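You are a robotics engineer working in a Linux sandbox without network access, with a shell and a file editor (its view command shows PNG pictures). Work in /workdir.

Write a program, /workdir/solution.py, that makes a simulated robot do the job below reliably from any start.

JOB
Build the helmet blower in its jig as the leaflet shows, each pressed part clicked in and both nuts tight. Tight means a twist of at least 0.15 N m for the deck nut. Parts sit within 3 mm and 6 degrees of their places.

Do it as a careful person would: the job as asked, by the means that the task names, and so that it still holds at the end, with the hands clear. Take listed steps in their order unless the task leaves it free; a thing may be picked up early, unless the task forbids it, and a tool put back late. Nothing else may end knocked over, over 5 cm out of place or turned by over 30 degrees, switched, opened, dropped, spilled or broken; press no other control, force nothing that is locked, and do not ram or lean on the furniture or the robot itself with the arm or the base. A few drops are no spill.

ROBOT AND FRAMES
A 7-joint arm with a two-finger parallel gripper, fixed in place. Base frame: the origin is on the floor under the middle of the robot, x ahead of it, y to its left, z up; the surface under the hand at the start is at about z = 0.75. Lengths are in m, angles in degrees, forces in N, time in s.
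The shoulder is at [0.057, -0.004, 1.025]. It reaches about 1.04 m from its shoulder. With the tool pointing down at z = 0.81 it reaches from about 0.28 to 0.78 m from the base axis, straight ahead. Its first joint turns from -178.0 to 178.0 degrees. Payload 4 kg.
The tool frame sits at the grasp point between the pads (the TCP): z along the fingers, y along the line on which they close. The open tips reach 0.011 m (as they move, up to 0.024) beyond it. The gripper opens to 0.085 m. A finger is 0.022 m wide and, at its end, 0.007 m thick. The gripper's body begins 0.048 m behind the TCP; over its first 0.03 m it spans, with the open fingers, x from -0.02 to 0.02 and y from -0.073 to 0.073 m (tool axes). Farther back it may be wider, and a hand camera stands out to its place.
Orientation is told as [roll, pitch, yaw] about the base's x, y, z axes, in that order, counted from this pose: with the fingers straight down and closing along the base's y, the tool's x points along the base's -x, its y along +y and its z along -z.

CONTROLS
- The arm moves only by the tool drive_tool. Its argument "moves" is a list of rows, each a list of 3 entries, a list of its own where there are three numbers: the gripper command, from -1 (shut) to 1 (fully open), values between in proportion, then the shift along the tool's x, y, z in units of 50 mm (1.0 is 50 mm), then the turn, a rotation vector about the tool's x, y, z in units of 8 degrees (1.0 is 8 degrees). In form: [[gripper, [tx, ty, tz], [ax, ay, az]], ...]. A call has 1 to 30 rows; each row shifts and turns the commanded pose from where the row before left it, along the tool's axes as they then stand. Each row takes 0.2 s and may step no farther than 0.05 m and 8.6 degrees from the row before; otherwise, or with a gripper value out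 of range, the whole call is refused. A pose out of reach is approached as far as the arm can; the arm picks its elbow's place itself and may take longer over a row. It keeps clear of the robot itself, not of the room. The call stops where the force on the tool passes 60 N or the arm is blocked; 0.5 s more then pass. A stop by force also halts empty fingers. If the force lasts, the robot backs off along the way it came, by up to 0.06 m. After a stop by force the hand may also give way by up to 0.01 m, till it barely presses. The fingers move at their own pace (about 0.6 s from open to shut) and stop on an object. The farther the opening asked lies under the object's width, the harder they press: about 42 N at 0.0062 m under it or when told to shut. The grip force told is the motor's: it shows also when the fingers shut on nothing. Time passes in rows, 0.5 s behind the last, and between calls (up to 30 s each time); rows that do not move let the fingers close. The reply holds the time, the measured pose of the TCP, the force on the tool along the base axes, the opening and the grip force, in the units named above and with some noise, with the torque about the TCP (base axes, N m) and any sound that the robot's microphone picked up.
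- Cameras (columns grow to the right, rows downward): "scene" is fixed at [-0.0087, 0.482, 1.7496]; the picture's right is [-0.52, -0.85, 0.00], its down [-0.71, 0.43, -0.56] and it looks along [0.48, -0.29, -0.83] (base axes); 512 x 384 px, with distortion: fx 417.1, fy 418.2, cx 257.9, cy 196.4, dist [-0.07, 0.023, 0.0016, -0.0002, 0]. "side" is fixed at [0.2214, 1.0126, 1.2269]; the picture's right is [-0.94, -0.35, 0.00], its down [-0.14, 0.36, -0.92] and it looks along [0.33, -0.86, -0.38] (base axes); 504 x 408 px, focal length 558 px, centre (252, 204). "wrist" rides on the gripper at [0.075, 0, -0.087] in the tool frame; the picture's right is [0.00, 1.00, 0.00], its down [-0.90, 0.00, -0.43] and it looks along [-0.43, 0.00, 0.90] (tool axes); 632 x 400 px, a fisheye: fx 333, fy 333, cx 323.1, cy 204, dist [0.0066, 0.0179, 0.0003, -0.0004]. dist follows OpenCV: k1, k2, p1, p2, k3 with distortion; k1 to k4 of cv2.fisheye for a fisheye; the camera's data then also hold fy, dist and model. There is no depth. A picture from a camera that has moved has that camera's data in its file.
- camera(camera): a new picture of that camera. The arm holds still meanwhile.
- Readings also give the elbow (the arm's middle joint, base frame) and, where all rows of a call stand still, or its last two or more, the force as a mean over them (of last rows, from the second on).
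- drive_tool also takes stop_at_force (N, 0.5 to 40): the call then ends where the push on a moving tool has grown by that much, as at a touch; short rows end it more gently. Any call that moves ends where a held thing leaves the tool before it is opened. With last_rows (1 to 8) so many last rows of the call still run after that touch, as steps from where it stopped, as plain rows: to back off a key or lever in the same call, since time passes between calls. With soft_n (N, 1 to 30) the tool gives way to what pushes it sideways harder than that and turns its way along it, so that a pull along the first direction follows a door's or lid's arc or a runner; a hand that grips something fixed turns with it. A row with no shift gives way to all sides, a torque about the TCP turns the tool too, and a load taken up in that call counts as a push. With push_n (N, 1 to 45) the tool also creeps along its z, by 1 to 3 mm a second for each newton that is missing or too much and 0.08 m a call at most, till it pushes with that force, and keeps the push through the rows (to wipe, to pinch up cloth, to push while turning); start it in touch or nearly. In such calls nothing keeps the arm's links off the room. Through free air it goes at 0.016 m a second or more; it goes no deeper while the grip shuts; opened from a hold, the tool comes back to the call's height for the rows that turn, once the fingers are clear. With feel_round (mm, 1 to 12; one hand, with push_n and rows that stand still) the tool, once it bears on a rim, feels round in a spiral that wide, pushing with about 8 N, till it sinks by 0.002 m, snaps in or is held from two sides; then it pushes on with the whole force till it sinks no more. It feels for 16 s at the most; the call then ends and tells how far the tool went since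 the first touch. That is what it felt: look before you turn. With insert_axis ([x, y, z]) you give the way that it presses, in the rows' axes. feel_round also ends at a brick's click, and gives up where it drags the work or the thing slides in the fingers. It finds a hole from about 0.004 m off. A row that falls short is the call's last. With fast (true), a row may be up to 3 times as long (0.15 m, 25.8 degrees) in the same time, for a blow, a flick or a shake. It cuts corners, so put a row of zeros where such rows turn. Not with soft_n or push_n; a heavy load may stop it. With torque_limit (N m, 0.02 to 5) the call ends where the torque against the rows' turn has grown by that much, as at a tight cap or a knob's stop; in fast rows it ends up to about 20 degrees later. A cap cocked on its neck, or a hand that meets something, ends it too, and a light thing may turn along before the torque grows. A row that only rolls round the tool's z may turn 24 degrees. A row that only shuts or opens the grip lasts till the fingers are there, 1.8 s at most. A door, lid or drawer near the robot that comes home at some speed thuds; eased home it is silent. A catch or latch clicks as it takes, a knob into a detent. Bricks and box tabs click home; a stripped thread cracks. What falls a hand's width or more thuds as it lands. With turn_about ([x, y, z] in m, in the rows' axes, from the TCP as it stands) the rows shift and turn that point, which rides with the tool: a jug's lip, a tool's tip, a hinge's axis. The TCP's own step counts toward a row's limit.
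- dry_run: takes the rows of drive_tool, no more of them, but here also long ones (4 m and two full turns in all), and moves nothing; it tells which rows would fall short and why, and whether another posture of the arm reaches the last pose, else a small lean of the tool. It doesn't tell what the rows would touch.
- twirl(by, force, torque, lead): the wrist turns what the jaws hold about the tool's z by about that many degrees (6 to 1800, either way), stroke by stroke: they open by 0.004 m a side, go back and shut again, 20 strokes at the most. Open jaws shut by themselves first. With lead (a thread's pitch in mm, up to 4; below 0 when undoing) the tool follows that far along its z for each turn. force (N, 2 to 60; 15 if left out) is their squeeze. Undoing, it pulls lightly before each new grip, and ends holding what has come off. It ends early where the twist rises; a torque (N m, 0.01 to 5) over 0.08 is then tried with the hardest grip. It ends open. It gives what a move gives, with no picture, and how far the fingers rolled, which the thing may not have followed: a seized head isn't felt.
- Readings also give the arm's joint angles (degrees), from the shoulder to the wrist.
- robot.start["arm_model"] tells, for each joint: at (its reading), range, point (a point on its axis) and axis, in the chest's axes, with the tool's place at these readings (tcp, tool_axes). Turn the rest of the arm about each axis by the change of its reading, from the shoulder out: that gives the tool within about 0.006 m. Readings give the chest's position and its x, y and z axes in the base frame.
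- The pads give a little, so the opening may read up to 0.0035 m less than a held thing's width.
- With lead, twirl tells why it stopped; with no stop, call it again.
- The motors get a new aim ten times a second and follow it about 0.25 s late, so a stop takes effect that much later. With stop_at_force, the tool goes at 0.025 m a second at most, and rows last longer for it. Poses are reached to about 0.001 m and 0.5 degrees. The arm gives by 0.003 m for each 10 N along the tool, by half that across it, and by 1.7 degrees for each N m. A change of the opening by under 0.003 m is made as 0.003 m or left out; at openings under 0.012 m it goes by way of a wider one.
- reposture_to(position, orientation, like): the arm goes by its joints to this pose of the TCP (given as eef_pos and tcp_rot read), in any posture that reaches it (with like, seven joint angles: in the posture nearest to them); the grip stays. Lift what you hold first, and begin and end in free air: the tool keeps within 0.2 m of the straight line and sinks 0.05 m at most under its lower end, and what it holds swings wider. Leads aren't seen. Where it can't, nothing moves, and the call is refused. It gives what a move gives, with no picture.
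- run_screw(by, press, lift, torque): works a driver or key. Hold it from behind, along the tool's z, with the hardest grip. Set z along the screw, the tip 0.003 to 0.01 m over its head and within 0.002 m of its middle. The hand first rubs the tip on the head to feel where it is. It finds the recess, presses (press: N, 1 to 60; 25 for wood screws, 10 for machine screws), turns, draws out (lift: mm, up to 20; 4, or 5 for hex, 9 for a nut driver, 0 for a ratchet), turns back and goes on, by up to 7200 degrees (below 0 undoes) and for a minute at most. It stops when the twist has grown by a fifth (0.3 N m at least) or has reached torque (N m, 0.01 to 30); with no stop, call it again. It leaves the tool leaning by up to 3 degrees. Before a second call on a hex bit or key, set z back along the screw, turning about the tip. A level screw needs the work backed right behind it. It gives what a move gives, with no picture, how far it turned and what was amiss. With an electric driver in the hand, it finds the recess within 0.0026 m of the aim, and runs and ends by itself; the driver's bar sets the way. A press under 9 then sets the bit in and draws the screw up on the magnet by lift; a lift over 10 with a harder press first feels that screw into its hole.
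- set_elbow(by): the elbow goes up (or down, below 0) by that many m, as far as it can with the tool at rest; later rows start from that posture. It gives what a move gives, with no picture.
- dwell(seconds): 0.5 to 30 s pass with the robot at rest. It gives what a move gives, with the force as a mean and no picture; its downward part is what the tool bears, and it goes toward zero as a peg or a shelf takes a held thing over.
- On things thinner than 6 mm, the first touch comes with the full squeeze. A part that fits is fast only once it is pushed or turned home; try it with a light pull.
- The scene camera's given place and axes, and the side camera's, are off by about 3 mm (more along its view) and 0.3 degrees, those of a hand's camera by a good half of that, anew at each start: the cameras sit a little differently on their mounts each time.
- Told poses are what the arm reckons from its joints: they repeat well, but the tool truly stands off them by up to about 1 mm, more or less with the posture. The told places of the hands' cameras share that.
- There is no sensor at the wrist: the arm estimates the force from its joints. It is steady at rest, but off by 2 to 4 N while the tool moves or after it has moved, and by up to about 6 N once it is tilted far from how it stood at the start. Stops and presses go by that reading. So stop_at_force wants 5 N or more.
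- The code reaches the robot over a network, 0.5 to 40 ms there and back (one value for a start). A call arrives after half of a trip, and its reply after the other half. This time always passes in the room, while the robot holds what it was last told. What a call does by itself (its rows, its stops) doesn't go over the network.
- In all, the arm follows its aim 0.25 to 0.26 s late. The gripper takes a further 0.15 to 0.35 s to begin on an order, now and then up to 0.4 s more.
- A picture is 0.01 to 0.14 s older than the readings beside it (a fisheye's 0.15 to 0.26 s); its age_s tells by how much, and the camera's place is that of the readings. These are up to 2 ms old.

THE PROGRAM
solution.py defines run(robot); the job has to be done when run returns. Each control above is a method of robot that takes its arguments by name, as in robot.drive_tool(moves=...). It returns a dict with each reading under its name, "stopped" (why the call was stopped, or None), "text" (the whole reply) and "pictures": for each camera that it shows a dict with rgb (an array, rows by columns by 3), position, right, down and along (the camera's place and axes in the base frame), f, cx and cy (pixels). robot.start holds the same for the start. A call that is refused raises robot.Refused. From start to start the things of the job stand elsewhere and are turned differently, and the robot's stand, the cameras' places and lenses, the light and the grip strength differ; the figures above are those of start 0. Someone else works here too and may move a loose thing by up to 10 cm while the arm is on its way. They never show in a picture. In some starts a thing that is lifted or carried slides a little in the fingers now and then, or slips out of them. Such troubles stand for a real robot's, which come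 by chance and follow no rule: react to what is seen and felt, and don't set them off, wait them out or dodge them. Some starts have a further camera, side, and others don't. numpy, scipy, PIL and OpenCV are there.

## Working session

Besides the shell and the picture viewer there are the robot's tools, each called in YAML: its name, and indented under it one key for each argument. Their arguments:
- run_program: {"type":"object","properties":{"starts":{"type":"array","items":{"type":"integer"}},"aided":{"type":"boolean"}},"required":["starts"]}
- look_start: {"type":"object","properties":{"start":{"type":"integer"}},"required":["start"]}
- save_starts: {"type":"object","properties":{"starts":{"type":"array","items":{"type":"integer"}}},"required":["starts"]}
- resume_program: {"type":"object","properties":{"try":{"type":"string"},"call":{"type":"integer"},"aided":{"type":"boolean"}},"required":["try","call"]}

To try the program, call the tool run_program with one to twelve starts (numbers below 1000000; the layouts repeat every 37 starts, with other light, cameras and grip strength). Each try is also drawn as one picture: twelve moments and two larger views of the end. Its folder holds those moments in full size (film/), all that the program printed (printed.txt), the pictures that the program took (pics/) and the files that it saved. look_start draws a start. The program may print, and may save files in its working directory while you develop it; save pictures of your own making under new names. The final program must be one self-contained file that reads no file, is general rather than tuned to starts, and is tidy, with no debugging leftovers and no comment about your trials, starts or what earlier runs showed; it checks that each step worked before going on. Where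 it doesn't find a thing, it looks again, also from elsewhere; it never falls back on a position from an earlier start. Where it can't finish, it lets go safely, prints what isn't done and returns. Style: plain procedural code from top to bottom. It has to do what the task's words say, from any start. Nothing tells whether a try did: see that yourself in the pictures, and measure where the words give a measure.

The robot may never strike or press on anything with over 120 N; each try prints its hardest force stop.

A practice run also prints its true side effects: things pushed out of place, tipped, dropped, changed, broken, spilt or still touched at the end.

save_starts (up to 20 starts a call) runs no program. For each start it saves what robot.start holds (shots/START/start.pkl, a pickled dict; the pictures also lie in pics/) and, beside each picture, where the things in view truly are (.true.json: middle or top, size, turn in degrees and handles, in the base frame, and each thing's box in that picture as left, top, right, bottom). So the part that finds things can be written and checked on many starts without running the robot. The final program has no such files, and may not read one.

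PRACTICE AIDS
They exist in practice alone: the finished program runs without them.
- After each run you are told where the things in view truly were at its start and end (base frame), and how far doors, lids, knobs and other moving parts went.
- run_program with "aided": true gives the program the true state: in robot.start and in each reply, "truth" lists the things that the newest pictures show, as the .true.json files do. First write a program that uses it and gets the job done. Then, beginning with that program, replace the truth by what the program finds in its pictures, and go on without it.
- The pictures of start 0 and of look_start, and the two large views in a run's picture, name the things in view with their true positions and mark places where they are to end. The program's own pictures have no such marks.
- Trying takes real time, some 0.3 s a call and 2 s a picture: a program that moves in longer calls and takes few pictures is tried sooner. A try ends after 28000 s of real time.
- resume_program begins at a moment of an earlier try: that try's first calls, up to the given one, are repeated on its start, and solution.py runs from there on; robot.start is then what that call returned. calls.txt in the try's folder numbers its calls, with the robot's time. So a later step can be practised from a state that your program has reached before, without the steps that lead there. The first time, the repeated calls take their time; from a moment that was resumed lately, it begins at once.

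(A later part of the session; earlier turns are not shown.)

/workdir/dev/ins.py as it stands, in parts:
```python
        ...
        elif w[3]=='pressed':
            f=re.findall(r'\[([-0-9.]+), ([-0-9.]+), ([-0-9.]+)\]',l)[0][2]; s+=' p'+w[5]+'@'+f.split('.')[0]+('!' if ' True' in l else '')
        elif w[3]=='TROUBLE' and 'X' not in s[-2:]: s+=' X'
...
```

```bash
cd /workdir && cat src/70_handle.py src/75_fit.py src/90_job.py; cat dev/w_log.py dev/w_fmt.py dev/build.py dev/core.py
```

```text
# ---------------------------------------------------------------- looking closely

def close_views(target, reach, skip, number=2):
    """Pictures of a spot from near by, from sides as different as the arm allows."""
    outward = np.cross(-UP, np.r_[unit(target[:2] - S.shoulder[:2]), 0])
    bodies, blockers = surroundings(), blockers_near(target, skip)
    around = target + reach * np.array([(0.7, 0, 0), (-0.7, 0, 0), (0, 0.7, 0), (0, -0.7, 0), (0, 0, 0)])
    points, options = hand_points(round(S.opening / MM))[::2], []
    for wrist, lean in itertools.product(range(-120, 121, 30), (0, 14, 28, 42)):
        for far in max(0.16, 0.12 + 0.9 * reach) + np.arange(0, 0.17, 0.02):
            goal = camera_pose(target, far, tool_at(target, wrist, np.radians(lean) * outward))
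            if np.isfinite(strain(goal)) and gap(apply(goal, points), bodies, 0.018) >= 0.018:
                eye, hid = apply(goal, CAMERA_AT), np.zeros(len(around), bool)
                for T, prisms in blockers:
                    hid |= hidden(prisms, apply(inv(T), around), apply(inv(T), eye))
                options.append((strain(goal) + 10 * far + 3 * hid.mean() + lean / 100, goal, unit(eye - target)))
                break
    views, taken = [], []
    while options and len(views) < number:
        costs = [cost + 0.2 * abs(lean_and_wrist(goal)[1] - lean_and_wrist(S.aim)[1]) / 90
                 + sum(max(0, 48 - angle_between(way, other)) for other in taken) / 12 for cost, goal, way in options]
        _, goal, way = options.pop(int(np.argmin(costs)))
        travel(goal)
        views.append(look())
        taken.append(way)
    return views


def shaft_hole_contrast(T, views):
    """How much darker than its surroundings the timer shaft's hole would be, if the deck stood at T."""
    ring = np.array([(np.cos(a), np.sin(a), 0) for a in np.arange(8) * np.pi / 4])
    points = apply(T, (np.r_[TIMER_AT, 44] + np.vstack([1.2 * ring, 6 * ring])) * MM)
    total = 0.0
    for view in views:
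        if in_sight(view, points, [(T, SHAPES["deck"]["solids"])]).all():
            grey = sample(view["image"], project(view, apply(inv(view["T"]), points))[None])[0].mean(1)
            total += grey[8:].mean() - grey[:8].mean()
    return total


def inspect(part):
    """Measures where a loose part rests, and forgets its place if it is not there."""
    model = SHAPES[part.kind]
    set_opening(0.06)
    views = close_views(apply(part.T, model["middle"]), model["reach"], [part.name])
    blockers = blockers_near(part.T[:3, 3], [part.name])
    guess = best_match(model, [part.T], views, 8 * MM, 0.75 * MM, blockers)[0][1]
    found = [fit(model, T, views, leeway(3, 5), blockers) for T in look_alikes(part.kind, guess)]
    T, share = max(found, key=lambda item: shaft_hole_contrast(item[0], views) if part.kind == "deck" else item[1])
    log("inspect", part.name, [round(f[1], 2) for f in found], brief(T), "moved", small(inv(part.T) @ T), against_truth(part, T))  #D
    if part.kind == "deck": log("holes", [shaft_hole_contrast(f[0], views) for f in found])  #D
    flat = settled(model, level(part.kind, T))
    if angle_between(flat[2, :3], T[2, :3]) < 5 and abs(apply(flat, model["middle"])[2] - apply(T, model["middle"])[2]) < 2 * MM:
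        flat, flat_share = fit(model, flat, views, leeway((2, 2, 0.1), (0.01, 0.01, 3)), blockers, (3, 2, 1.5, 1.5))
        log("flat", round(flat_share, 2), small(inv(T) @ flat), against_truth(part, flat))  #D
        if flat_share > 0.8 * share:
            T, share = flat, max(share, flat_share)
    if share > 0.3 and colour_share(part.kind, T, views, blockers) > 0.3:
        part.T = T
    else:
        lose(part, part.T[:3, 3])


def lose(part, spot):
    part.T, part.last_seen, part.parked = None, spot, False


def locate(part):
    """Makes sure of a loose part's place, searching for it where need be."""
    for _ in range(4):
        searched = part.T is None
        if searched:
            search_for(part)
        inspect(part)
        if part.T is not None:
            return
        if searched:
            S.mistaken.append((part.kind, part.last_seen))
    raise Stuck("the " + part.name + " can not be found")


# ---------------------------------------------------------------- taking and putting down

def height_to_clear(part, tool):
    """How far the open hand has to rise from that pose for its tips to be over the part."""
    tips = apply(tool, hand_points(round(S.opening / MM)))[:, 2].min()
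    return max(apply(part.T, SHAPES[part.kind]["skin"])[:, 2].max() - tips, 0.005) + 0.01


def pick_up(part, plan):
    model, part.T = SHAPES[part.kind], plan.T
    S.opening = min(plan.width + 2 * plan.margin, WIDEST)
    hover = height_to_clear(part, part.T @ plan.G)
    travel(within_reach(raised(part.T @ plan.G, hover)), settle=3)
    T, share = fit(model, part.T, [look()], leeway((2, 2, 0.05), (0.01, 0.01, 2)), blockers_near(part.T[:3, 3], [part.name]))
    log("hover", round(share, 2), small(inv(part.T) @ T))  #D
    if share < 0.22 or norm(apply(T, model["middle"]) - apply(part.T, model["middle"])) > 3 * MM:
        raise Trouble("the " + part.name + " is no longer where it was")
    part.T = shift(*apply(T, model["middle"]) - apply(part.T, model["middle"])) @ part.T if is_round(part.kind) else T
    grasp = part.T @ plan.G
    move(raised(grasp, hover - 0.005))
    if not move(grasp, step=0.005, settle=1, stop_at_force=8):
        raise Trouble("the fingers met something on the way down to the " + part.name)
    set_opening(plan.width - 0.009)
    log("grip", round(S.width / MM, 2), "of", plan.width / MM, S.reply["grip_force"], small(inv(grasp) @ S.tool))  #D
    if not -0.0045 < S.width - plan.width < 0.0015:
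        set_opening(plan.width + 2 * plan.margin)
        raise Trouble("the fingers did not close on the " + part.name + " as they should")
    off = apply(inv(S.tool), grasp[:3, 3])
    S.held, S.hold, S.plan, S.grip_width = part, shift(off[0], 0, off[2]) @ inv(plan.G), plan, S.width
    S.hold, S.hold_share = fit_hold(look(), S.hold, (1.0, 0.05, 0.05), 0.05)
    log("gripped", round(S.hold_share, 2), small(S.hold @ plan.G), against_truth(part, S.tool @ S.hold))  #D
    if not move(within_reach(raised(S.aim, 0.02)), step=0.008):
        raise Trouble("the " + part.name + " did not come up")


def fit_hold(view, hold, shifts, pivot):
    """Fits the held part in a picture, with that leeway along the tool's axes and about the closing line."""
    tool = view["tool"]
    T, share = fit(SHAPES[S.held.kind], tool @ hold, [view], leeway(shifts, (0.05, pivot, 0.3)),
                   blockers_near(tool[:3, 3]), (4, 3, 2, 1.5, 1.5), tool[:3, :3])
    return inv(tool) @ T, share


def still_held():
    return S.width > S.grip_width - 0.004


def follow_slide(view):
    """Sees whether the part has slid in the fingers, and if so, how."""
    if not still_held():
        raise Trouble("the " + S.held.name + " slipped out of the fingers")
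    model, tool = SHAPES[S.held.kind], view["tool"]
    hold, share = fit_hold(view, S.hold, (1.5, 0.05, 0.05), 0.05)
    moved = norm(apply(hold, model["middle"]) - apply(S.hold, model["middle"]))
    log("hold", round(share, 2), small(hold @ inv(S.hold)), against_truth(S.held, tool @ S.hold))  #D
    if moved < 0.8 * MM and share > 0.7 * S.hold_share:
        return
    guesses = [raised(tool, -drop) @ turn("y", pivot) @ S.hold
               for drop in np.arange(0, 0.0121, 0.0015) for pivot in both_ways(0, 3, 6, 10, 15, 20)]
    shifts = square_of_shifts(1 * MM, 1 * MM)
    scores = [slide(model, T, [view], shifts).max() - 0.002 * angle_between(T[:3, 2], (tool @ S.hold)[:3, 2]) for T in guesses]
    slid, slid_share = fit_hold(view, inv(tool) @ guesses[int(np.argmax(scores))], (0.5, 0.05, 1.5), 1.0)
    log("SLID?", round(slid_share, 2), small(slid @ inv(S.hold)), against_truth(S.held, tool @ slid))  #D
    if slid_share > max(0.3, share + 0.08) or (moved > 0.8 * MM and slid_share > max(0.3, share - 0.03)):
        S.hold, S.hold_share = slid, slid_share


def tool_for(target):
    """The tool pose that puts the held part at the target; a round part may keep the turn that was planned."""
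    if is_round(S.held.kind):
        now = (S.plan.P @ S.plan.G @ S.hold)[:3, :3]
        target = pose(target[:3, 3], Rotation.from_rotvec(np.cross(now[:, 2], target[:3, 2])).as_matrix() @ now)
    return target @ inv(S.hold)


def let_go():
    part = S.held
    part.T, S.held = S.tool @ S.hold, None
    set_opening(S.plan.width + 2 * S.plan.end_margin)
    move(within_reach(raised(S.aim, height_to_clear(part, S.tool))), step=0.012, settle=2)


def put_down():
    part = S.held
    travel(raised(tool_for(S.plan.P), 0.015), settle=3)
    follow_slide(look())
    goal = tool_for(S.plan.P)
    move(raised(goal, 0.007))
    move(raised(goal, -1 * MM), step=0.002, settle=1, stop_at_force=7)
    log("put", small(inv(goal) @ S.tool), S.reply["ft_force"], S.reply["stopped"])  #D
    let_go()
    part.parked = True


def free_the_hand():
    """After a trouble: sets down what the hand still holds, notes what it has lost, and rises."""
    drive([S.aim] * 3)
    part = S.held
    if part is not None and not still_held():
        lose(part, S.tool[:3, 3])
        S.held = None
    move(within_reach(raised(S.aim, 0.03)), step=0.01)
    if S.held is not None:
        plan, bodies = S.plan, surroundings()
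        places = [(cost + tool_cost(P @ plan.G), P) for cost, P in parking_places(part, plan.P)]
        roomy = (P for cost, P in sorted(places, key=lambda item: item[0]) if np.isfinite(cost)
                 and np.isfinite(room_for_hand(P @ plan.G, plan.width, bodies, (P, SHAPES[part.kind]))[0]))
        plan.P = next(roomy, plan.T)
        put_down()


# ---------------------------------------------------------------- fitting parts

CLICKS_IN = ("motor", "fan", "timer", "cutout", "wheel", "duct", "guard", "prop")
NUT_RESTS = 0.006


def line_up(part):
    """Brings the held part just over its seat, by what one picture shows of both. Returns the seated tool pose."""
    host, P = named(part.host), S.plan.P
    if not move(raised(tool_for(P), part.depth + 0.005), step=0.005, settle=2, stop_at_force=8):
        move(raised(S.aim, 0.004), settle=2)
    view = look()
    follow_slide(view)
    blockers = blockers_near(P[:3, 3], [host.name]) + [(S.tool @ S.hold, SHAPES[part.kind]["solids"])]
    T, share = fit(SHAPES[host.kind], host.T, [view], leeway((1, 1, 0.1), (0.01, 0.01, 0.2)), blockers, (3, 2, 1.5, 1.5))
    log("host", round(share, 2), small(inv(host.T) @ T))  #D
    return tool_for(T @ inv(host.T) @ P if share > 0.25 else P)


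def over_seat(goal):
    return S.tool[2, 3] - goal[2, 3]


def enter(part, attempt):
    """Lowers the held part into its seat till it bears. Returns the seated tool pose, or None if it stays on the rim."""
    goal = line_up(part)
    move(raised(goal, part.depth + 0.002), settle=1)
    log("lined", small(inv(raised(goal, part.depth + 0.002)) @ S.tool), against_truth(part, S.tool @ S.hold))  #D
    move(raised(goal, NUT_RESTS - 0.0025 if part.kind == "nut" else -0.001), step=0.0015, settle=1, stop_at_force=6)
    log("entered", round(over_seat(goal) / MM, 1), "of", part.depth / MM, small(inv(goal) @ S.tool), S.reply["ft_force"], bool(S.reply["stopped"]), S.clicked, against_truth(part, S.tool @ S.hold))  #D
    if over_seat(goal) > part.depth - 0.0015:
        drive([S.aim] * 2, push_n=8, feel_round=2.5 + attempt, insert_axis=(-S.tool[2, :3]).tolist())
        log("felt", round(over_seat(goal) / MM, 1), small(inv(goal) @ S.tool), S.reply["text"].split("\n")[-2:], S.clicked, against_truth(part, S.tool @ S.hold))  #D
    if over_seat(goal) > part.depth - 0.0015:
        return None
    return raised(S.tool, -over_seat(goal))


def press_home(part, goal):
    """Pushes the part down, harder if it has to. Returns whether it clicked in, or lies on its seat."""
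    for beyond in (0.006, 0.013) if part.kind in CLICKS_IN else (0.003,):
        if not S.clicked:
            lean_toward(raised(goal, -beyond))
            log("pressed", beyond, round(over_seat(goal) / MM, 1), small(inv(goal) @ S.tool), S.reply["ft_force"], S.clicked, against_truth(part, S.tool @ S.hold))  #D
    lean_toward(raised(goal, over_seat(goal)), 0.01)
    log("eased", round(over_seat(goal) / MM, 1), small(inv(goal) @ S.tool), S.reply["ft_force"])  #D
    return S.clicked or over_seat(goal) < 0.0015


def insert(part):
    """Puts the held part into its seat and returns the tool pose there."""
    travel(raised(tool_for(S.plan.P), part.approach), settle=2)
    if part.kind == "deck":
        follow_slide(look())
        move(raised(tool_for(S.plan.P), part.approach))
    for attempt in range(3):
        S.clicked = False
        goal = enter(part, attempt)
        if goal is not None and (part.kind == "nut" or press_home(part, goal)):
            return goal
        move(raised(S.aim, part.depth + 0.006 - (over_seat(goal) if goal is not None else part.depth)), step=0.005)
    raise Trouble("the " + part.name + " does not go in")


def check_seat(part):
    """Looks whether the part that was let go sits where it should."""
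    model, seat = SHAPES[part.kind], S.plan.P
    T, share = fit(model, seat, [look()], leeway((2, 2, 0.3), (1.5, 1.5, 2)), blockers_near(seat[:3, 3], [part.name]))
    off = norm(apply(T, model["middle"]) - apply(seat, model["middle"]))
    log("seat", part.name, round(share, 2), round(off / MM, 1), small(inv(seat) @ T), S.clicked, against_truth(part, seat))  #D
    if not S.clicked and (share < 0.2 or off > 2.5 * MM or angle_between(T[:3, 2], UP) > 2.5):
        part.T = T
        raise Trouble("the " + part.name + " does not sit right")
    part.T, part.fixed = seat, True


def twist_felt():
    return S.reply["wrist_torque"][2]


def screw_down(part):
    """Runs a nut that rests on its stud down, stroke by stroke, and tightens it."""
    width, seat = S.plan.width, S.plan.P[2, 3]
    part.T, S.held = S.tool @ S.hold, None
    centre = part.T[:2, 3]
    set_opening(width + 0.007)
    for stroke in range(13):
        start = tool_at(np.r_[centre, seat + max(0.005, 0.009 - 0.0006 * stroke) + fingertip(width)], 119)
        if stroke:
            roll(lean_and_wrist(S.aim)[1] - 119)
        if not move(start, settle=1):
            raise Trouble("the hand can not turn round the " + part.name)
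        set_opening(width - 0.0035)
        if abs(S.width - width) > 0.003:
            raise Trouble("the " + part.name + " is not between the fingers")
        log("shut", stroke, round(S.width / MM, 1), S.reply["grip_force"], S.reply["ft_force"], twist_felt())  #D
        free = roll(238, torque_limit=0.3)
        log("stroke", round(lean_and_wrist(S.tool)[1]), free, S.reply["ft_force"], twist_felt(), S.reply["joint angles"], heard(), against_truth(part, S.plan.P))  #D
        set_opening(width + 0.007)
        if not free and stroke >= 5:
            break
    roll(lean_and_wrist(S.aim)[1] - 40)
    move(tool_at(np.r_[centre, seat + 0.005 + fingertip(width)], 40), settle=1)
    set_opening(0.0)
    log("hard", S.reply["grip_force"], twist_felt(), against_truth(part, S.plan.P))  #D
    for step in range(12):
        roll(5)
        log("tighten", round(lean_and_wrist(S.tool)[1], 1), twist_felt(), heard(), against_truth(part, S.plan.P))  #D
        if part.name == "left nut" and twist_felt() > 0.35:
            break
    set_opening(width + 0.007)
    part.T = S.plan.P
    move(raised(S.aim, height_to_clear(part, S.tool)), step=0.012, settle=2)


# ---------------------------------------------------------------- the job

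def list_parts():
    """The leaflet's steps: each part, the part that takes it, its seat there and how deep it goes in (mm)."""
    steps = [("motor", "motor", "base", (0, 0, FLOOR), 8), ("fan", "fan", "base", (0, 0, 35), 11)]
    steps += [(side + " filter", "filter", "base", (*at, FLOOR), 12) for side, at in zip(("right", "left"), SLOTS)]
    steps += [("timer", "timer", "base", (*TIMER_AT, FLOOR), 8), ("cutout", "cutout", "base", (*CUTOUT_AT, FLOOR), 8),
              ("deck", "deck", "base", (0, 0, RIM), 14)]
    steps += [(side + " nut", "nut", "deck", (*at, 44), 9) for side, at in zip(("right", "left"), STUDS)]
    steps += [("timer wheel", "wheel", "deck", (*TIMER_AT, 45), 10), ("heater ring", "heater", "deck", (0, 0, 44), 15),
              ("duct", "duct", "deck", (0, 0, 44), 15), ("guard", "guard", "duct", (0, 0, 82.3), 7.7)]
    steps += [("prop " + str(k + 1), "prop", "deck", (*at, 44), 9) for k, at in enumerate(CORNERS)]
    for name, kind, host, seat, depth in steps:
        part = new_part(name, kind)
        part.host, part.seat, part.depth = host, shift(*np.array(seat) * MM), depth * MM
        part.approach = {"deck": 65, "duct": 42}.get(kind, depth + 15) * MM


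def look_round():
    """Finds the jig and the parts."""
    _, S.jig = guess_jig(make_view(S.robot.start["pictures"]["scene"]))
    unwind(apply(S.jig, (-0.25, 0, 0)))
    views = survey(WHOLE_BENCH)
    S.jig = find_base(views)
    base = new_part("base", "base", S.jig, fixed=True)
    list_parts()
    calibrate()
    base.T = S.jig
    for view in views:
        view["T"] = view["told"] @ S.mount
    find_parts(views)
    if any(part.T is None for part in S.parts):
        find_parts(views + survey(WHOLE_BENCH_AGAIN, (-60, -120, -90)))
    log("found", [(p.name, p.T is not None and brief(p.T)) for p in S.parts if p.T is None])  #D


def loose_parts():
    return [part for part in S.parts if not part.fixed and part.T is not None]


def take_nearest(part):
    """Of the loose parts of one kind, lets the one nearest to the robot stand for this step."""
    alike = [other for other in loose_parts() if other.kind == part.kind]
    if alike:
        other = min(alike, key=lambda item: norm(item.T[:2, 3] - S.shoulder[:2]))
        for key in ("T", "parked", "last_seen"):
            vars(part)[key], vars(other)[key] = vars(other)[key], vars(part)[key]


def clear_a_neighbour(part):
    """Moves away one of the loose parts that stand nearest to this one."""
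    skin = apply(part.T, SHAPES[part.kind]["skin"])
    near = [(gap(skin, [(other.T, SHAPES[other.kind])], 0.08), other) for other in loose_parts() if other is not part]
    for far, other in sorted(near, key=lambda item: item[0]):
        if far < 0.08 and not other.parked:
            locate(other)
            plan = next_move(other, to_seat=False)
            log("plan neighbour", other.name, describe(plan))  #D
            if plan:
                pick_up(other, plan)
                put_down()
                return
    raise Stuck("the " + part.name + " can not be gripped where it is")


def advance(part):
    """One transfer toward the part's seat."""
    locate(part)
    plan = next_move(part)
    log("plan", part.name, describe(plan))  #D
    if plan is None:
        clear_a_neighbour(part)
        return
    pick_up(part, plan)
    if not plan.home:
        put_down()
        return
    insert(part)
    if part.kind == "nut":
        screw_down(part)
    else:
        let_go()
    check_seat(part)


def fit_part(part):
    take_nearest(part)
    hand_is_free = True
    for _ in range(12):
        try:
            if not hand_is_free:
                free_the_hand()
                hand_is_free = True
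            advance(part)
        except Trouble as trouble:
            print(trouble)
            log("TROUBLE", trouble, S.reply["stopped"])  #D
            hand_is_free = False
        if part.fixed:
            return
    raise Stuck("the " + part.name + " could not be fitted")


def build():
    for part in S.parts:
        checkpoint(part)  #D
        if not part.fixed:
            fit_part(part)


def run(robot):
    begin(robot)
    try:
        look_round()
        build()
    except (Stuck, Trouble) as reason:
        print("Not done:", reason)
        log("STUCK", reason)  #D
    move(within_reach(raised(S.aim, 0.1)))
    log("FINISHED", [p.name for p in S.parts if not p.fixed])  #D
# dev wrapper: logs calls and prints to log.txt, keeps the pose and opening of each look
import sys, time, pickle, traceback, builtins
np.set_printoptions(precision=2, suppress=True, linewidth=200)
_run=run
class Spy:
    def __init__(s,r): s.r=r; s.start=r.start; s.Refused=r.Refused; s.n=0; s.looks=[]; s.f=open('calls_full.txt','w'); s.truth=r.start.get('truth')
    def __getattr__(s,name):
        def call(**kw):
            r=getattr(s.r,name)(**kw); s.n+=1
            if 'truth' in r: s.truth=r['truth']
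            k={a:(b if a!='moves' else len(b)) for a,b in kw.items()}
            known=('t','eef_pos','tcp_rot','ft_force','wrist_torque','gripper_width','grip_force','joint angles')
            extra=[l for l in r.get('text','').split('\n') if l.split(':')[0] not in known+('elbow','chest position','chest axes',"joints allow a turn about the tool's z of")]
            s.f.write(f"{s.n} {name} {k} "+' '.join(str(r[a]) for a in known if a in r)+' | '+' ; '.join(extra)[:500]+'\n'); s.f.flush()
            if name=='camera' and kw['camera']=='wrist':
                s.looks.append(dict(call=s.n,tool=S.tool,width=S.width,mount=S.mount,jig=S.jig,hold=S.hold,held=S.held and S.held.name,parts=[dict(vars(p)) for p in S.parts],truth=s.truth)); pickle.dump(s.looks,open('looks.pkl','wb'))
            return r
        return call
def log(*a): builtins.print(f"[{S.robot.n} {S.reply['t']:.0f}s {time.time()-T0:.0f}r]",*a,file=LOG,flush=True)
def run(robot):
    global LOG,T0
    T0=time.time(); LOG=open('log.txt','w')
    try: _run(Spy(robot))
    except BaseException: traceback.print_exc(file=LOG); LOG.flush(); builtins.print(traceback.format_exc()[-400:])
# dev formatting helpers
def brief(T):
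    J=inv(S.jig)@T; return f"({J[0,3]*1e3:.1f},{J[1,3]*1e3:.1f},{J[2,3]*1e3:.1f} yaw{heading(J[:2,0] if abs(J[2,2])>.7 else J[:2,2]):.1f} tilt{angle_between(J[:3,2],UP):.1f})"
def small(T):
    v=untwist(T)*np.r_[[1e3]*3,[57.3]*3]; return '['+' '.join(f'{a:.1f}' for a in v)+']'
def describe(p):
    if p is None: return None
    a,b=lean_and_wrist(p.T@p.G),lean_and_wrist(p.P@p.G); tip=apply(p.G,(0,0,fingertip(p.width)))
    return f"{'HOME' if p.home else 'park'} c{p.cost:.1f} w{p.width*1e3:.0f} tipz{tip[2]*1e3:.1f} m{p.margin*1e3:.0f}/{p.end_margin*1e3:.0f} lean{norm(a[0])*57.3:.0f}/{norm(b[0])*57.3:.0f} wrist{a[1]:.0f}/{b[1]:.0f}"+('' if p.home else ' to'+brief(p.P))
TRUE_NAMES={'deck':'blower deck','duct':'air duct','prop':'liner prop','filter':'air filter','heater':'heater ring','guard':'nozzle guard','fan':'fan','timer':'timer','cutout':'thermal cutout','wheel':'timer wheel','motor':'fan motor','nut':'deck nut'}
def against_truth(part,T):
    tr=getattr(S.robot,'truth',None)
    if not tr: return ''
    c=apply(T,SHAPES[part.kind]['middle']); l=[t for t in (tr['things'] if isinstance(tr,dict) else tr) if t['name']==TRUE_NAMES[part.kind]]
    if not l: return 'T?'
    t=min(l,key=lambda t:norm(c-t['centre'])); e=(c-t['centre'])*1e3
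    return f"T({e[0]:.1f},{e[1]:.1f},{e[2]:.1f} z{t.get('foot_top_z')} tilt{t.get('tilt')} yaw{t.get('yaw')})"
def debug(kind,g,f): log('find',kind,*[f"{a:.2f}/{b:.2f}"+(brief(T) if b>0.33 else '') for (a,_),(b,T) in zip(g,f)])
def heard(): return [l for l in S.reply['text'].split('\n') if l.startswith('heard')]
def checkpoint(part):
    pickle.dump({k:v for k,v in vars(S).items() if k not in('robot','reply')},open(f'state{S.robot.n}.pkl','wb')); log('CHECKPOINT',part.name)
import glob,sys
s=''.join(open(f).read() for f in sorted(glob.glob('/workdir/src/*.py')))
if sys.argv[1:]==['final']: s=''.join(l for l in s.splitlines(True) if not l.rstrip().endswith('#D'))
else:
    for f in sys.argv[1:]: s+='\n\n'+open('/workdir/dev/'+f).read()
open('/workdir/solution.py','w').write(s); compile(s,'solution.py','exec'); print(s.count('\n'),'lines')
import glob,sys,time
sys.path.insert(0,'/workdir/dev')
for f in sorted(glob.glob('/workdir/src/*.py')): exec(compile(open(f).read(),f,'exec'))
import geo,json,pickle
def truth(s):
    th={}
    for f in glob.glob(f'/workdir/shots/{s%37}/pics/*.true.json'):
        for t in json.load(open(f))['things']: th[(t['name'],tuple(t['centre']))]=t
    return list(th.values())
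def true_jig(s):
    l=[t for t in truth(s) if t['name']=='liner prop']; c=np.mean([t['centre'] for t in l],0)
    return pose([*c[:2],0.756])@turn('z',l[0]['yaw'])@shift(0.35333,-0.02467,0)
def fake(s):
    begin(types.SimpleNamespace(start=geo.start(s)))
exec(open('/workdir/dev/data.py').read())
def load_state(run,call):
    s=int(run.split('start')[-1]); fake(s if s<40 else s%37)
    vars(S).update(pickle.load(open(f'/workdir/runs/{run}/state{call}.pkl','rb')))
exec(open('/workdir/dev/w_fmt.py').read())
def log(*a): print(*a)
```

```bash
cd /workdir && ls runs | tr '\n' ' '; echo; cat runs/011_*/calls_full.txt | sed 's/.* | //' | tr ';' '\n' | sed -E 's/[-0-9.]+/N/g' | sort | uniq -c | sort -rn | head -40 | cut -c1-260; grep -h twirl runs/*/calls_full.txt | cut -c1-600 | head
```

```text
003_start0 004_start16 005_start16 006_start0 006_start10 006_start23 006_start7 007_start10 007_start23 007_start7 008_start0 008_start1 008_start10 008_start11 008_start15 008_start19 008_start22 008_start26 008_start29 008_start30 008_start32 008_start4 009_start11 009_start16 010_start11 011_start38 011_start39 011_start40 011_start41 011_start42 011_start43 011_start45 011_start46 011_start47 011_start49 011_start50 011_start67 
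   2125 mean force: [N, N, N]
   1193 
   1184 taken
     61 mean force: [N, N, N] 
     59 stopped in row N: the force on the tool changed by as much as was asked
     59  the commanded pose now lies on the row's line, as far along as the tool got
     38  the commanded pose is now the measured one
     31  heard: snap
     23  the tool went since the first touch: [N, N, N] 
     23  stopped in row N: it sank and bears again, or is held from two sides
      8 stopped in row N: the torque grew by the amount asked
      7  the tool went since the first touch: [N, N, N]
      5 stopped in row N: the held thing left the tool
      2 out of reach, approached as far as the arm can: row N (row N: joint N at its end (N is at the shoulder)
      2 heard: thud 
      2  stopped in row N: the held thing left the tool
      2  short by N m and N degrees)
      1  heard: snap 
252 twirl {'by': 1080, 'lead': 1.0, 'torque': 0.22, 'force': 20} 499.5 [0.5198, -0.1338, 0.8572] [0.6, -5.7, 134.0] [1.3, -1.4, 2.6] [0.2, 0.11, 0.06] 0.0 30.4 [-15.1, 37.8, 4.3, 89.9, -5.6, 57.8, -24.1] | mean force: [1.25, -1.42, 2.6] ; fingers rolled: 180.0 ; strokes: 2 ; stopped: the grip shut on nothing
274 twirl {'by': 1080, 'lead': 1.0, 'torque': 0.22, 'force': 20} 607.5 [0.5227, -0.0307, 0.8511] [1.2, 3.8, -35.6] [-0.5, 0.8, 1.4] [-0.14, -0.05, 0.06] 0.0316 0.1 [26.3, 44.1, 53.3, 97.6, -41.3, 63.4, -174.3] | mean force: [-0.54, 0.5, 1.43] ; fingers rolled: 890.0 ; strokes: 6
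276 twirl {'by': 1080, 'lead': 1.0, 'torque': 0.22, 'force': 20} 679.5 [0.5222, -0.0302, 0.8511] [1.1, 4.2, -36.2] [0.9, -0.7, 1.5] [0.1, 0.1, 0.02] 0.0316 0.1 [27.2, 45.2, 55.5, 97.4, -42.9, 64.9, -173.5] | mean force: [0.9, -1.08, 1.39] ; fingers rolled: 900.0 ; strokes: 6
278 twirl {'by': 1080, 'lead': 1.0, 'torque': 0.22, 'force': 20} 743.1 [0.5235, -0.0304, 0.8545] [0.3, -3.8, 129.5] [1.6, -1.1, 3.3] [0.15, 0.02, 0.12] 0.0 29.4 [2.5, 35.2, 12.4, 96.1, -11.9, 52.9, -35.1] | mean force: [1.49, -1.0, 3.08] ; fingers rolled: 361.0 ; strokes: 5 ; stopped: the grip shut on nothing
216 twirl {'by': 1080, 'lead': 1.0, 'torque': 0.22, 'force': 20} 446.2 [0.5185, 0.0078, 0.8645] [-0.3, 0.0, 154.5] [1.0, 0.0, 2.5] [0.1, 0.14, -0.01] 0.0 29.9 [8.0, 31.9, 10.8, 99.9, -7.9, 48.8, -19.1] | mean force: [0.89, 0.04, 2.34] ; fingers rolled: 610.0 ; strokes: 4 ; stopped: the grip shut on nothing
257 twirl {'by': 1080, 'lead': 1.0, 'torque': 0.22, 'force': 20} 556.6 [0.5243, 0.1249, 0.8599] [6.9, -1.8, 147.3] [1.3, 0.3, 0.0] [-0.16, 0.39, -0.09] 0.0 30.3 [26.6, 39.0, 16.0, 88.4, -7.5, 60.3, -42.1] | mean force: [1.45, 1.03, 1.76] ; fingers rolled: 243.0 ; strokes: 3 ; stopped: the grip shut on nothing
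```

```bash
cd /workdir && cat dev/ins.py dev/lg.sh dev/t6.py dev/data.py; for r in runs/011_*; do echo $r $(grep -c . $r/log.txt) $(grep CHECKPOINT $r/log.txt | tail -1) $(tail -2 $r/log.txt | head -1 | cut -c1-100); done
```

```text
import sys,re,glob,collections
by=collections.defaultdict(list)
for d in sorted(glob.glob(f'/workdir/runs/{sys.argv[1]}_start*')):
    cur=None; s=''
    def flush():
        if cur and s: by[cur.split()[-1] if not cur.startswith('prop') else 'prop'].append(d.split('start')[-1]+':'+s)
    for l in open(d+'/log.txt'):
        w=l.split()
        if len(w)<4: continue
        if w[3]=='CHECKPOINT': flush(); cur=' '.join(w[4:]); s=''
        elif w[3]=='entered': s+=' e'+w[4]+('!' if 'True' in l.split('T(')[0].split()[-1] else '')
        elif w[3]=='felt': s+=' f'+w[4]+('' if 'sank' in l else '~')+('!' if ' True' in l.split('T(')[0][-8:] else '')
        elif w[3]=='pressed':
            f=re.findall(r'\[([-0-9.]+), ([-0-9.]+), ([-0-9.]+)\]',l)[0][2]; s+=' p'+w[5]+'@'+f.split('.')[0]+('!' if ' True' in l else '')
        elif w[3]=='TROUBLE' and 'X' not in s[-2:]: s+=' X'
    flush()
for k,v in by.items(): print(k.upper(),' | '.join(v))
#!/bin/bash
# lg.sh run pattern
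egrep "$2" /workdir/runs/$1/log.txt | sed "s/'chest position[^']*',\? \?//; s/'chest axes[^']*',\? \?//; s/np.float64//g; s/; the commanded pose is now the measured one//; s/it sank and bears again, or is held from two sides/SANK/; s/the tool went since the first touch/went/" | cut -c1-${3:-260}
exec(open('/workdir/dev/core.py').read()); exec(open('/workdir/dev/w_fmt.py').read())
for s in sys.argv[1:]:
    fake(int(s)); S.jig,S.mount=np.load(f'/workdir/runs/008_start{s}/calib.npy')
    new_part('base','base',S.jig,True); list_parts()
    for n,k,T in pickle.load(open(f'/workdir/tmp/parts{s}.pkl','rb'))[1:]:
        q=next(p for p in S.parts if p.kind==k and p.T is None); F=settled(SHAPES[k],level(k,T)); q.T=F if angle_between(F[2,:3],T[2,:3])<5 else T
    print('start',s); t1=time.time()
    for p in S.parts[1:]:
        take_nearest(p)
        for i in range(4):
            t0=time.time(); was=brief(p.T); plan=next_move(p)
            if len(sys.argv)==2 or plan is None or not plan.home or plan.cost>4.5 or lean_and_wrist(plan.P@plan.G)[0].any() and norm(lean_and_wrist(plan.P@plan.G)[0])>.1: print(' ',p.name,was,describe(plan),f'{time.time()-t0:.1f}s')
            if plan is None: break
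            p.T=plan.P; p.parked=True
            if plan.home: break
        p.T=seat_of(p); p.fixed=True
    print(f'  {time.time()-t1:.0f}s')
# offline access to a run's wrist pictures as views
import os
def run_views(run,keep=lambda k,l:True):
    d=glob.glob(f'/workdir/runs/{run}')[0]; s=int(d.split('start')[-1]); 
    fake(s%37 if s>39 else s)
    looks=pickle.load(open(d+'/looks.pkl','rb')); fs=sorted(glob.glob(d+'/pics/*wrist.png'))[-len(looks):]
    if os.path.exists(d+'/calib.npy'): S.jig,S.mount=np.load(d+'/calib.npy')
    else: S.jig,S.mount=looks[-1]['jig'],looks[-1]['mount']
    out=[]
    for k,(f,l) in enumerate(zip(fs,looks)):
        if not keep(k,l): continue
        v=make_view(geo.load(f)); v['T']=v['told']@S.mount; v['tool']=l['tool']; v['hand']=[(l['tool']@T,p) for T,p in fingers(l['width'])]; v['look']=l; out.append(v)
    return out
def overlay(view,items,scale=3,centre=None,half=60):
    im=view['rgb'][...,::-1]; im=(255*(im/255.)**0.7).astype(np.uint8)
    o=np.zeros(2)
    if centre is not None:
        c=project(view,apply(inv(view['T']),centre)); o=np.round(c-half); im=cv2.warpAffine(im,np.array([[1,0,-o[0]],[0,1,-o[1]]]),(2*half,2*half))
    im=cv2.resize(im,None,fx=scale,fy=scale,interpolation=cv2.INTER_CUBIC)
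    for k,(T,m) in enumerate(items):
        p,_=edges_in_view(m,T,view,[])
        for q in (project(view,apply(inv(view['T'])@T,p))-o+0.5)*scale-0.5: cv2.circle(im,(int(q[0]*4),int(q[1]*4)),3,[(0,255,0),(255,0,255),(0,255,255)][k%3],-1,cv2.LINE_AA,2)
    return im
def sheet(ims,cols,f='a'):
    ims=list(ims)
    while len(ims)%cols: ims.append(ims[0]*0)
    cv2.imwrite(f'/workdir/tmp/{f}.png',np.vstack([np.hstack(ims[i:i+cols]) for i in range(0,len(ims),cols)]))
runs/011_start38 186 [277 482s 1281r] CHECKPOINT right nut [376 633s 1590r] STUCK the right nut could not be fitted
runs/011_start39 44 [62 136s 456r] CHECKPOINT fan [131 212s 599r] STUCK the fan could not be fitted
runs/011_start40 231 [371 674s 1865r] CHECKPOINT left nut [422 772s 2042r] STUCK the left nut can not be gripped where it is
runs/011_start41 242 [326 567s 1523r] CHECKPOINT right nut [503 862s 2295r] STUCK the right nut can not be found
runs/011_start42 201 [234 405s 1149r] CHECKPOINT right nut [406 692s 1960r] STUCK the right nut can not be found
runs/011_start43 178 [255 451s 1302r] CHECKPOINT right nut [342 574s 1570r] STUCK the right nut could not be fitted
runs/011_start45 119 [181 343s 1055r] CHECKPOINT cutout [250 419s 1164r] STUCK the cutout could not be fitted
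runs/011_start46 120 [179 305s 914r] CHECKPOINT timer [287 458s 1371r] STUCK the timer can not be found
runs/011_start47 208 [335 570s 1434r] CHECKPOINT right nut [422 698s 1686r] STUCK the right nut could not be fitted
runs/011_start49 196 [288 504s 1510r] CHECKPOINT left nut [375 630s 1768r] STUCK the left nut could not be fitted
runs/011_start50 305 [361 650s 1823r] CHECKPOINT left nut [632 1165s 2971r] STUCK the left nut could not be fitted
runs/011_start67 237 [315 552s 1443r] CHECKPOINT cutout [475 785s 1941r] STUCK the cutout can not be found
```

```bash
cd /workdir && python3 dev/ins.py 011 | cut -c1-900; grep -h -A3 "heard: thud" runs/011_*/calls_full.txt | cut -c1-200 | head -5; grep -h "left the tool" runs/011_*/calls_full.txt | cut -c1-220
```

```text
MOTOR 38: e7.4 f1.1 p0.8@12 p-1.8@19! | 39: e6.7 f1.2~ p-0.2@18! | 40: e1.1 p0.9@12 p-0.1@23! | 41: e1.2 p1.0@14 p-0.2@26! | 42: e0.9 p0.8@12 p-2.4@18! | 43: e1.1 p1.0@13 p-0.1@22! | 45: e0.6 p-0.2@9 p-1.4@18! | 46: e8.0 f1.3 p1.2@12 p-0.1@22! | 47: e1.2 p1.0@12 p-0.4@20! | 49: e1.1 p0.9@12 p-0.3@22! | 50: e1.3 p1.0@14 p-0.3@23! | 67: X e1.3 p1.2@12 p-1.9@19!
FAN 38: e0.9 p0.7@13 p-2.6@18 | 39: X | 40: e1.4 p1.2@14 p-0.2@24! | 41: e0.5 p0.1@15 p-0.8@25! | 42: e0.6 p0.4@12 p-0.8@21! | 43: e11.1 f-0.3 p-0.5@9 p-0.6@18 | 45: e10.9 f0.3 p-0.6@11 p-2.2@19 | 46: e10.8 f1.2 p-0.0@12 p-0.8@22! | 47: e10.7 f1.0 p0.6@10 p-0.0@20 | 49: e11.1 f-0.2 p-0.5@10 p-0.8@20 | 50: e10.3 f0.7 p0.4@13 p-1.2@21! | 67: e0.5 p0.4@12 p-0.3@21
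FILTER 38: e11.4 f0.1 p-0.0@5 | 38: e12.0 f0.1 p-0.1@5 | 40: e0.0 p0.0@7 | 40: e-0.0 p-0.2@6 | 41: e1.9 p1.7@11 e1.7 p1.5@10 e13.7 f1.9 p1.7@10 X e-0.1 p-0.3@7 | 41: e-0.5 p-0.6@5 | 42: e-0.1 p-0.1@6 | 42: e-0.0 p-0.1@6 | 43: e11.4 f0.0 p0.0@6 | 43: e11.0 f-0.1 p-0.2@5 | 45: e-0.0 p-0.1@6 | 45: e0.4 p0.2@7 | 46: e8.6 p7.5@18 e8.4 p-2.7@0 | 46: e9.8 p9.4@20 e9.8 p9.5@21 e9.6 p9.4@20 X e0.7 p0.6@7 | 47: e11.3 f0.1 p0.1@5 | 47: e-0.0 p-0.0@6 | 49: e0.1 p0.0@7 | 49: e0.1 p0.0@5 | 50: e-0.0 p-0.0@7 | 50: e-0.2 p-0.3@6 | 67: e5.2 p5.0@13 e5.3 p5.1@12 e12.3 f0.7 p0.5@6 | 67: e9.9 p9.5@19 e9.8 p9.5@19 e9.9 p9.5@18 X e12.0 f0.3 p0.1@5
TIMER 38: X e6.4 p-0.2@14! | 40: e6.2 p0.1@11! | 41: e8.1 f1.2! | 42: e6.5 p-0.2@12! | 43: e6.0 p-0.4@9! | 45: e10.3 f8.4~ e8.4 f6.4~ p1.6@24! | 46: X | 47: e6.1 p-0.1@11! | 49: e6.2 p-0.2@12! | 50: e6.0 p-0.4@13! | 67: X e6.5 p-0.2@14!
CUTOUT 38: e1.3 p1.1@13 p-0.3@25! | 40: e8.1 f0.3 p0.2@12 p0.1@26 | 41: e6.5 p6.2@28 p-3.5@22! | 42: e8.0 f0.4 p0.2@12 p-0.7@22 | 43: e8.6 f0.5 p0.4@11 p0.3@22 | 45: X | 47: e0.9 p0.7@12 p-0.4@22! | 49: e7.3 f1.4 p0.9@13 p-0.1@24! | 50: e7.7 f-0.2 p-0.3@8 p-0.4@22 | 67: e6.3 p6.1@20 p2.1@25 e1.2 p1.1@12 p0.9@24 X e7.9 f1.2 p0.4@13 p0.2@25 X
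DECK 38: e0.2 p0.1@7 | 40: e0.1 p-0.1@3 | 41: e0.8 p0.7@6 | 42: e1.2 p1.2@6 | 43: e1.2 p1.1@7 | 47: X e0.0 p-0.1@4 | 49: e-0.1 p-0.1@3 | 50: e0.5 p0.4@7
NUT 38: e10.0 f4.3~ X | 40: e5.5 | 41: e5.5 X | 42: e5.6 X | 43: e9.3 f4.6~ X | 47: e9.5 f4.5~ X | 49: e5.5 | 49: e8.6 f4.5~ X | 50: e4.3 | 50: X e5.7 X
198 drive_tool {'moves': 16} 359.6 [0.202, -0.4483, 0.8898] [0.6, -0.1, 121.0] [0.2, 0.1, 0.1] [-0.04, 0.09, 0.03] 0.0112 0.1 [-110.2, 52.7, -71.9, 93.8, 52.6, 73.8, -30.8] | heard: thud ; stopped in 
199 drive_tool {'moves': 3} 361.2 [0.2024, -0.4482, 0.8899] [0.5, -0.1, 121.0] [0.8, 0.0, -0.2] [-0.14, 0.12, 0.11] 0.0139 0.0 [-110.2, 52.7, -71.9, 93.7, 52.5, 73.7, -30.8] | mean force: [0.78, -0.05
200 drive_tool {'moves': 4} 362.5 [0.2021, -0.448, 0.9196] [0.5, -0.1, 121.0] [0.9, 0.9, -0.5] [-0.24, 0.06, 0.05] 0.0139 0.1 [-110.7, 50.3, -73.3, 91.3, 49.6, 76.7, -28.6] | 
201 drive_tool {'moves': 7} 364.5 [0.2733, -0.4062, 0.9266] [0.0, 21.8, 134.8] [0.6, -1.0, 0.6] [0.04, -0.02, 0.15] 0.0139 0.0 [-119.0, 44.9, -82.9, 114.7, 63.0, 49.7, -37.0] | mean force: [0.8, -0.84
--
198 drive_tool {'moves': 16} 359.6 [0.202, -0.4483, 0.8898] [0.6, -0.1, 121.0] [0.2, 0.1, 0.1] [-0.04, 0.09, 0.03] 0.0112 0.1 [-110.2, 52.7, -71.9, 93.8, 52.6, 73.8, -30.8] | heard: thud ; stopped in row 7: the held thin
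441 drive_tool {'moves': 18} 792.8 [0.522, -0.1302, 0.8835] [0.5, -0.2, 140.8] [0.1, -1.9, -1.5] [0.14, -0.04, 0.05] 0.0128 0.1 [-32.9, 36.1, -27.4, 92.5, 19.3, 56.6, -40.0] | stopped in row 13: the held thing left the t
344 drive_tool {'moves': 18} 620.3 [0.3111, -0.4973, 0.884] [1.6, -0.9, 146.2] [-0.7, 0.1, 0.3] [-0.08, -0.23, -0.01] 0.0104 0.0 [-61.4, 41.5, 1.7, 76.3, 0.8, 62.2, 28.5] | stopped in row 8: the held thing left the tool;
301 drive_tool {'moves': 11} 522.5 [0.4904, -0.3913, 0.9352] [0.0, 0.1, 135.1] [0.2, -1.7, 0.7] [0.23, 0.04, 0.03] 0.0406 0.0 [-41.8, 41.9, 1.3, 65.4, -0.9, 72.7, -1.8] | stopped in row 5: the held thing left the tool; t
374 drive_tool {'moves': 16} 673.7 [0.4369, -0.3655, 0.8958] [0.0, 0.2, 95.4] [-1.3, -1.7, -1.1] [0.49, 0.04, 0.09] 0.0116 0.0 [-35.8, 37.0, 14.1, 83.5, -9.6, 60.6, -32.7] | heard: thud ; stopped in row 13: the held thin
474 drive_tool {'moves': 16} 855.0 [0.132, -0.488, 0.9014] [-0.9, 1.4, 88.8] [1.6, -0.2, 0.5] [0.17, 0.3, -0.03] 0.012 0.1 [-76.3, 31.8, 9.1, 91.6, -6.7, 55.6, -3.5] | stopped in row 9: the held thing left the tool; the 
70 drive_tool {'moves': 16} 137.8 [0.5478, -0.0928, 0.8135] [0.0, -0.2, 169.8] [-0.7, -0.4, 0.3] [0.13, -0.16, 0.24] 0.0209 0.0 [-23.0, 42.6, -19.5, 93.5, 18.0, 47.3, -14.3] | stopped in row 1: the held thing left the to
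```

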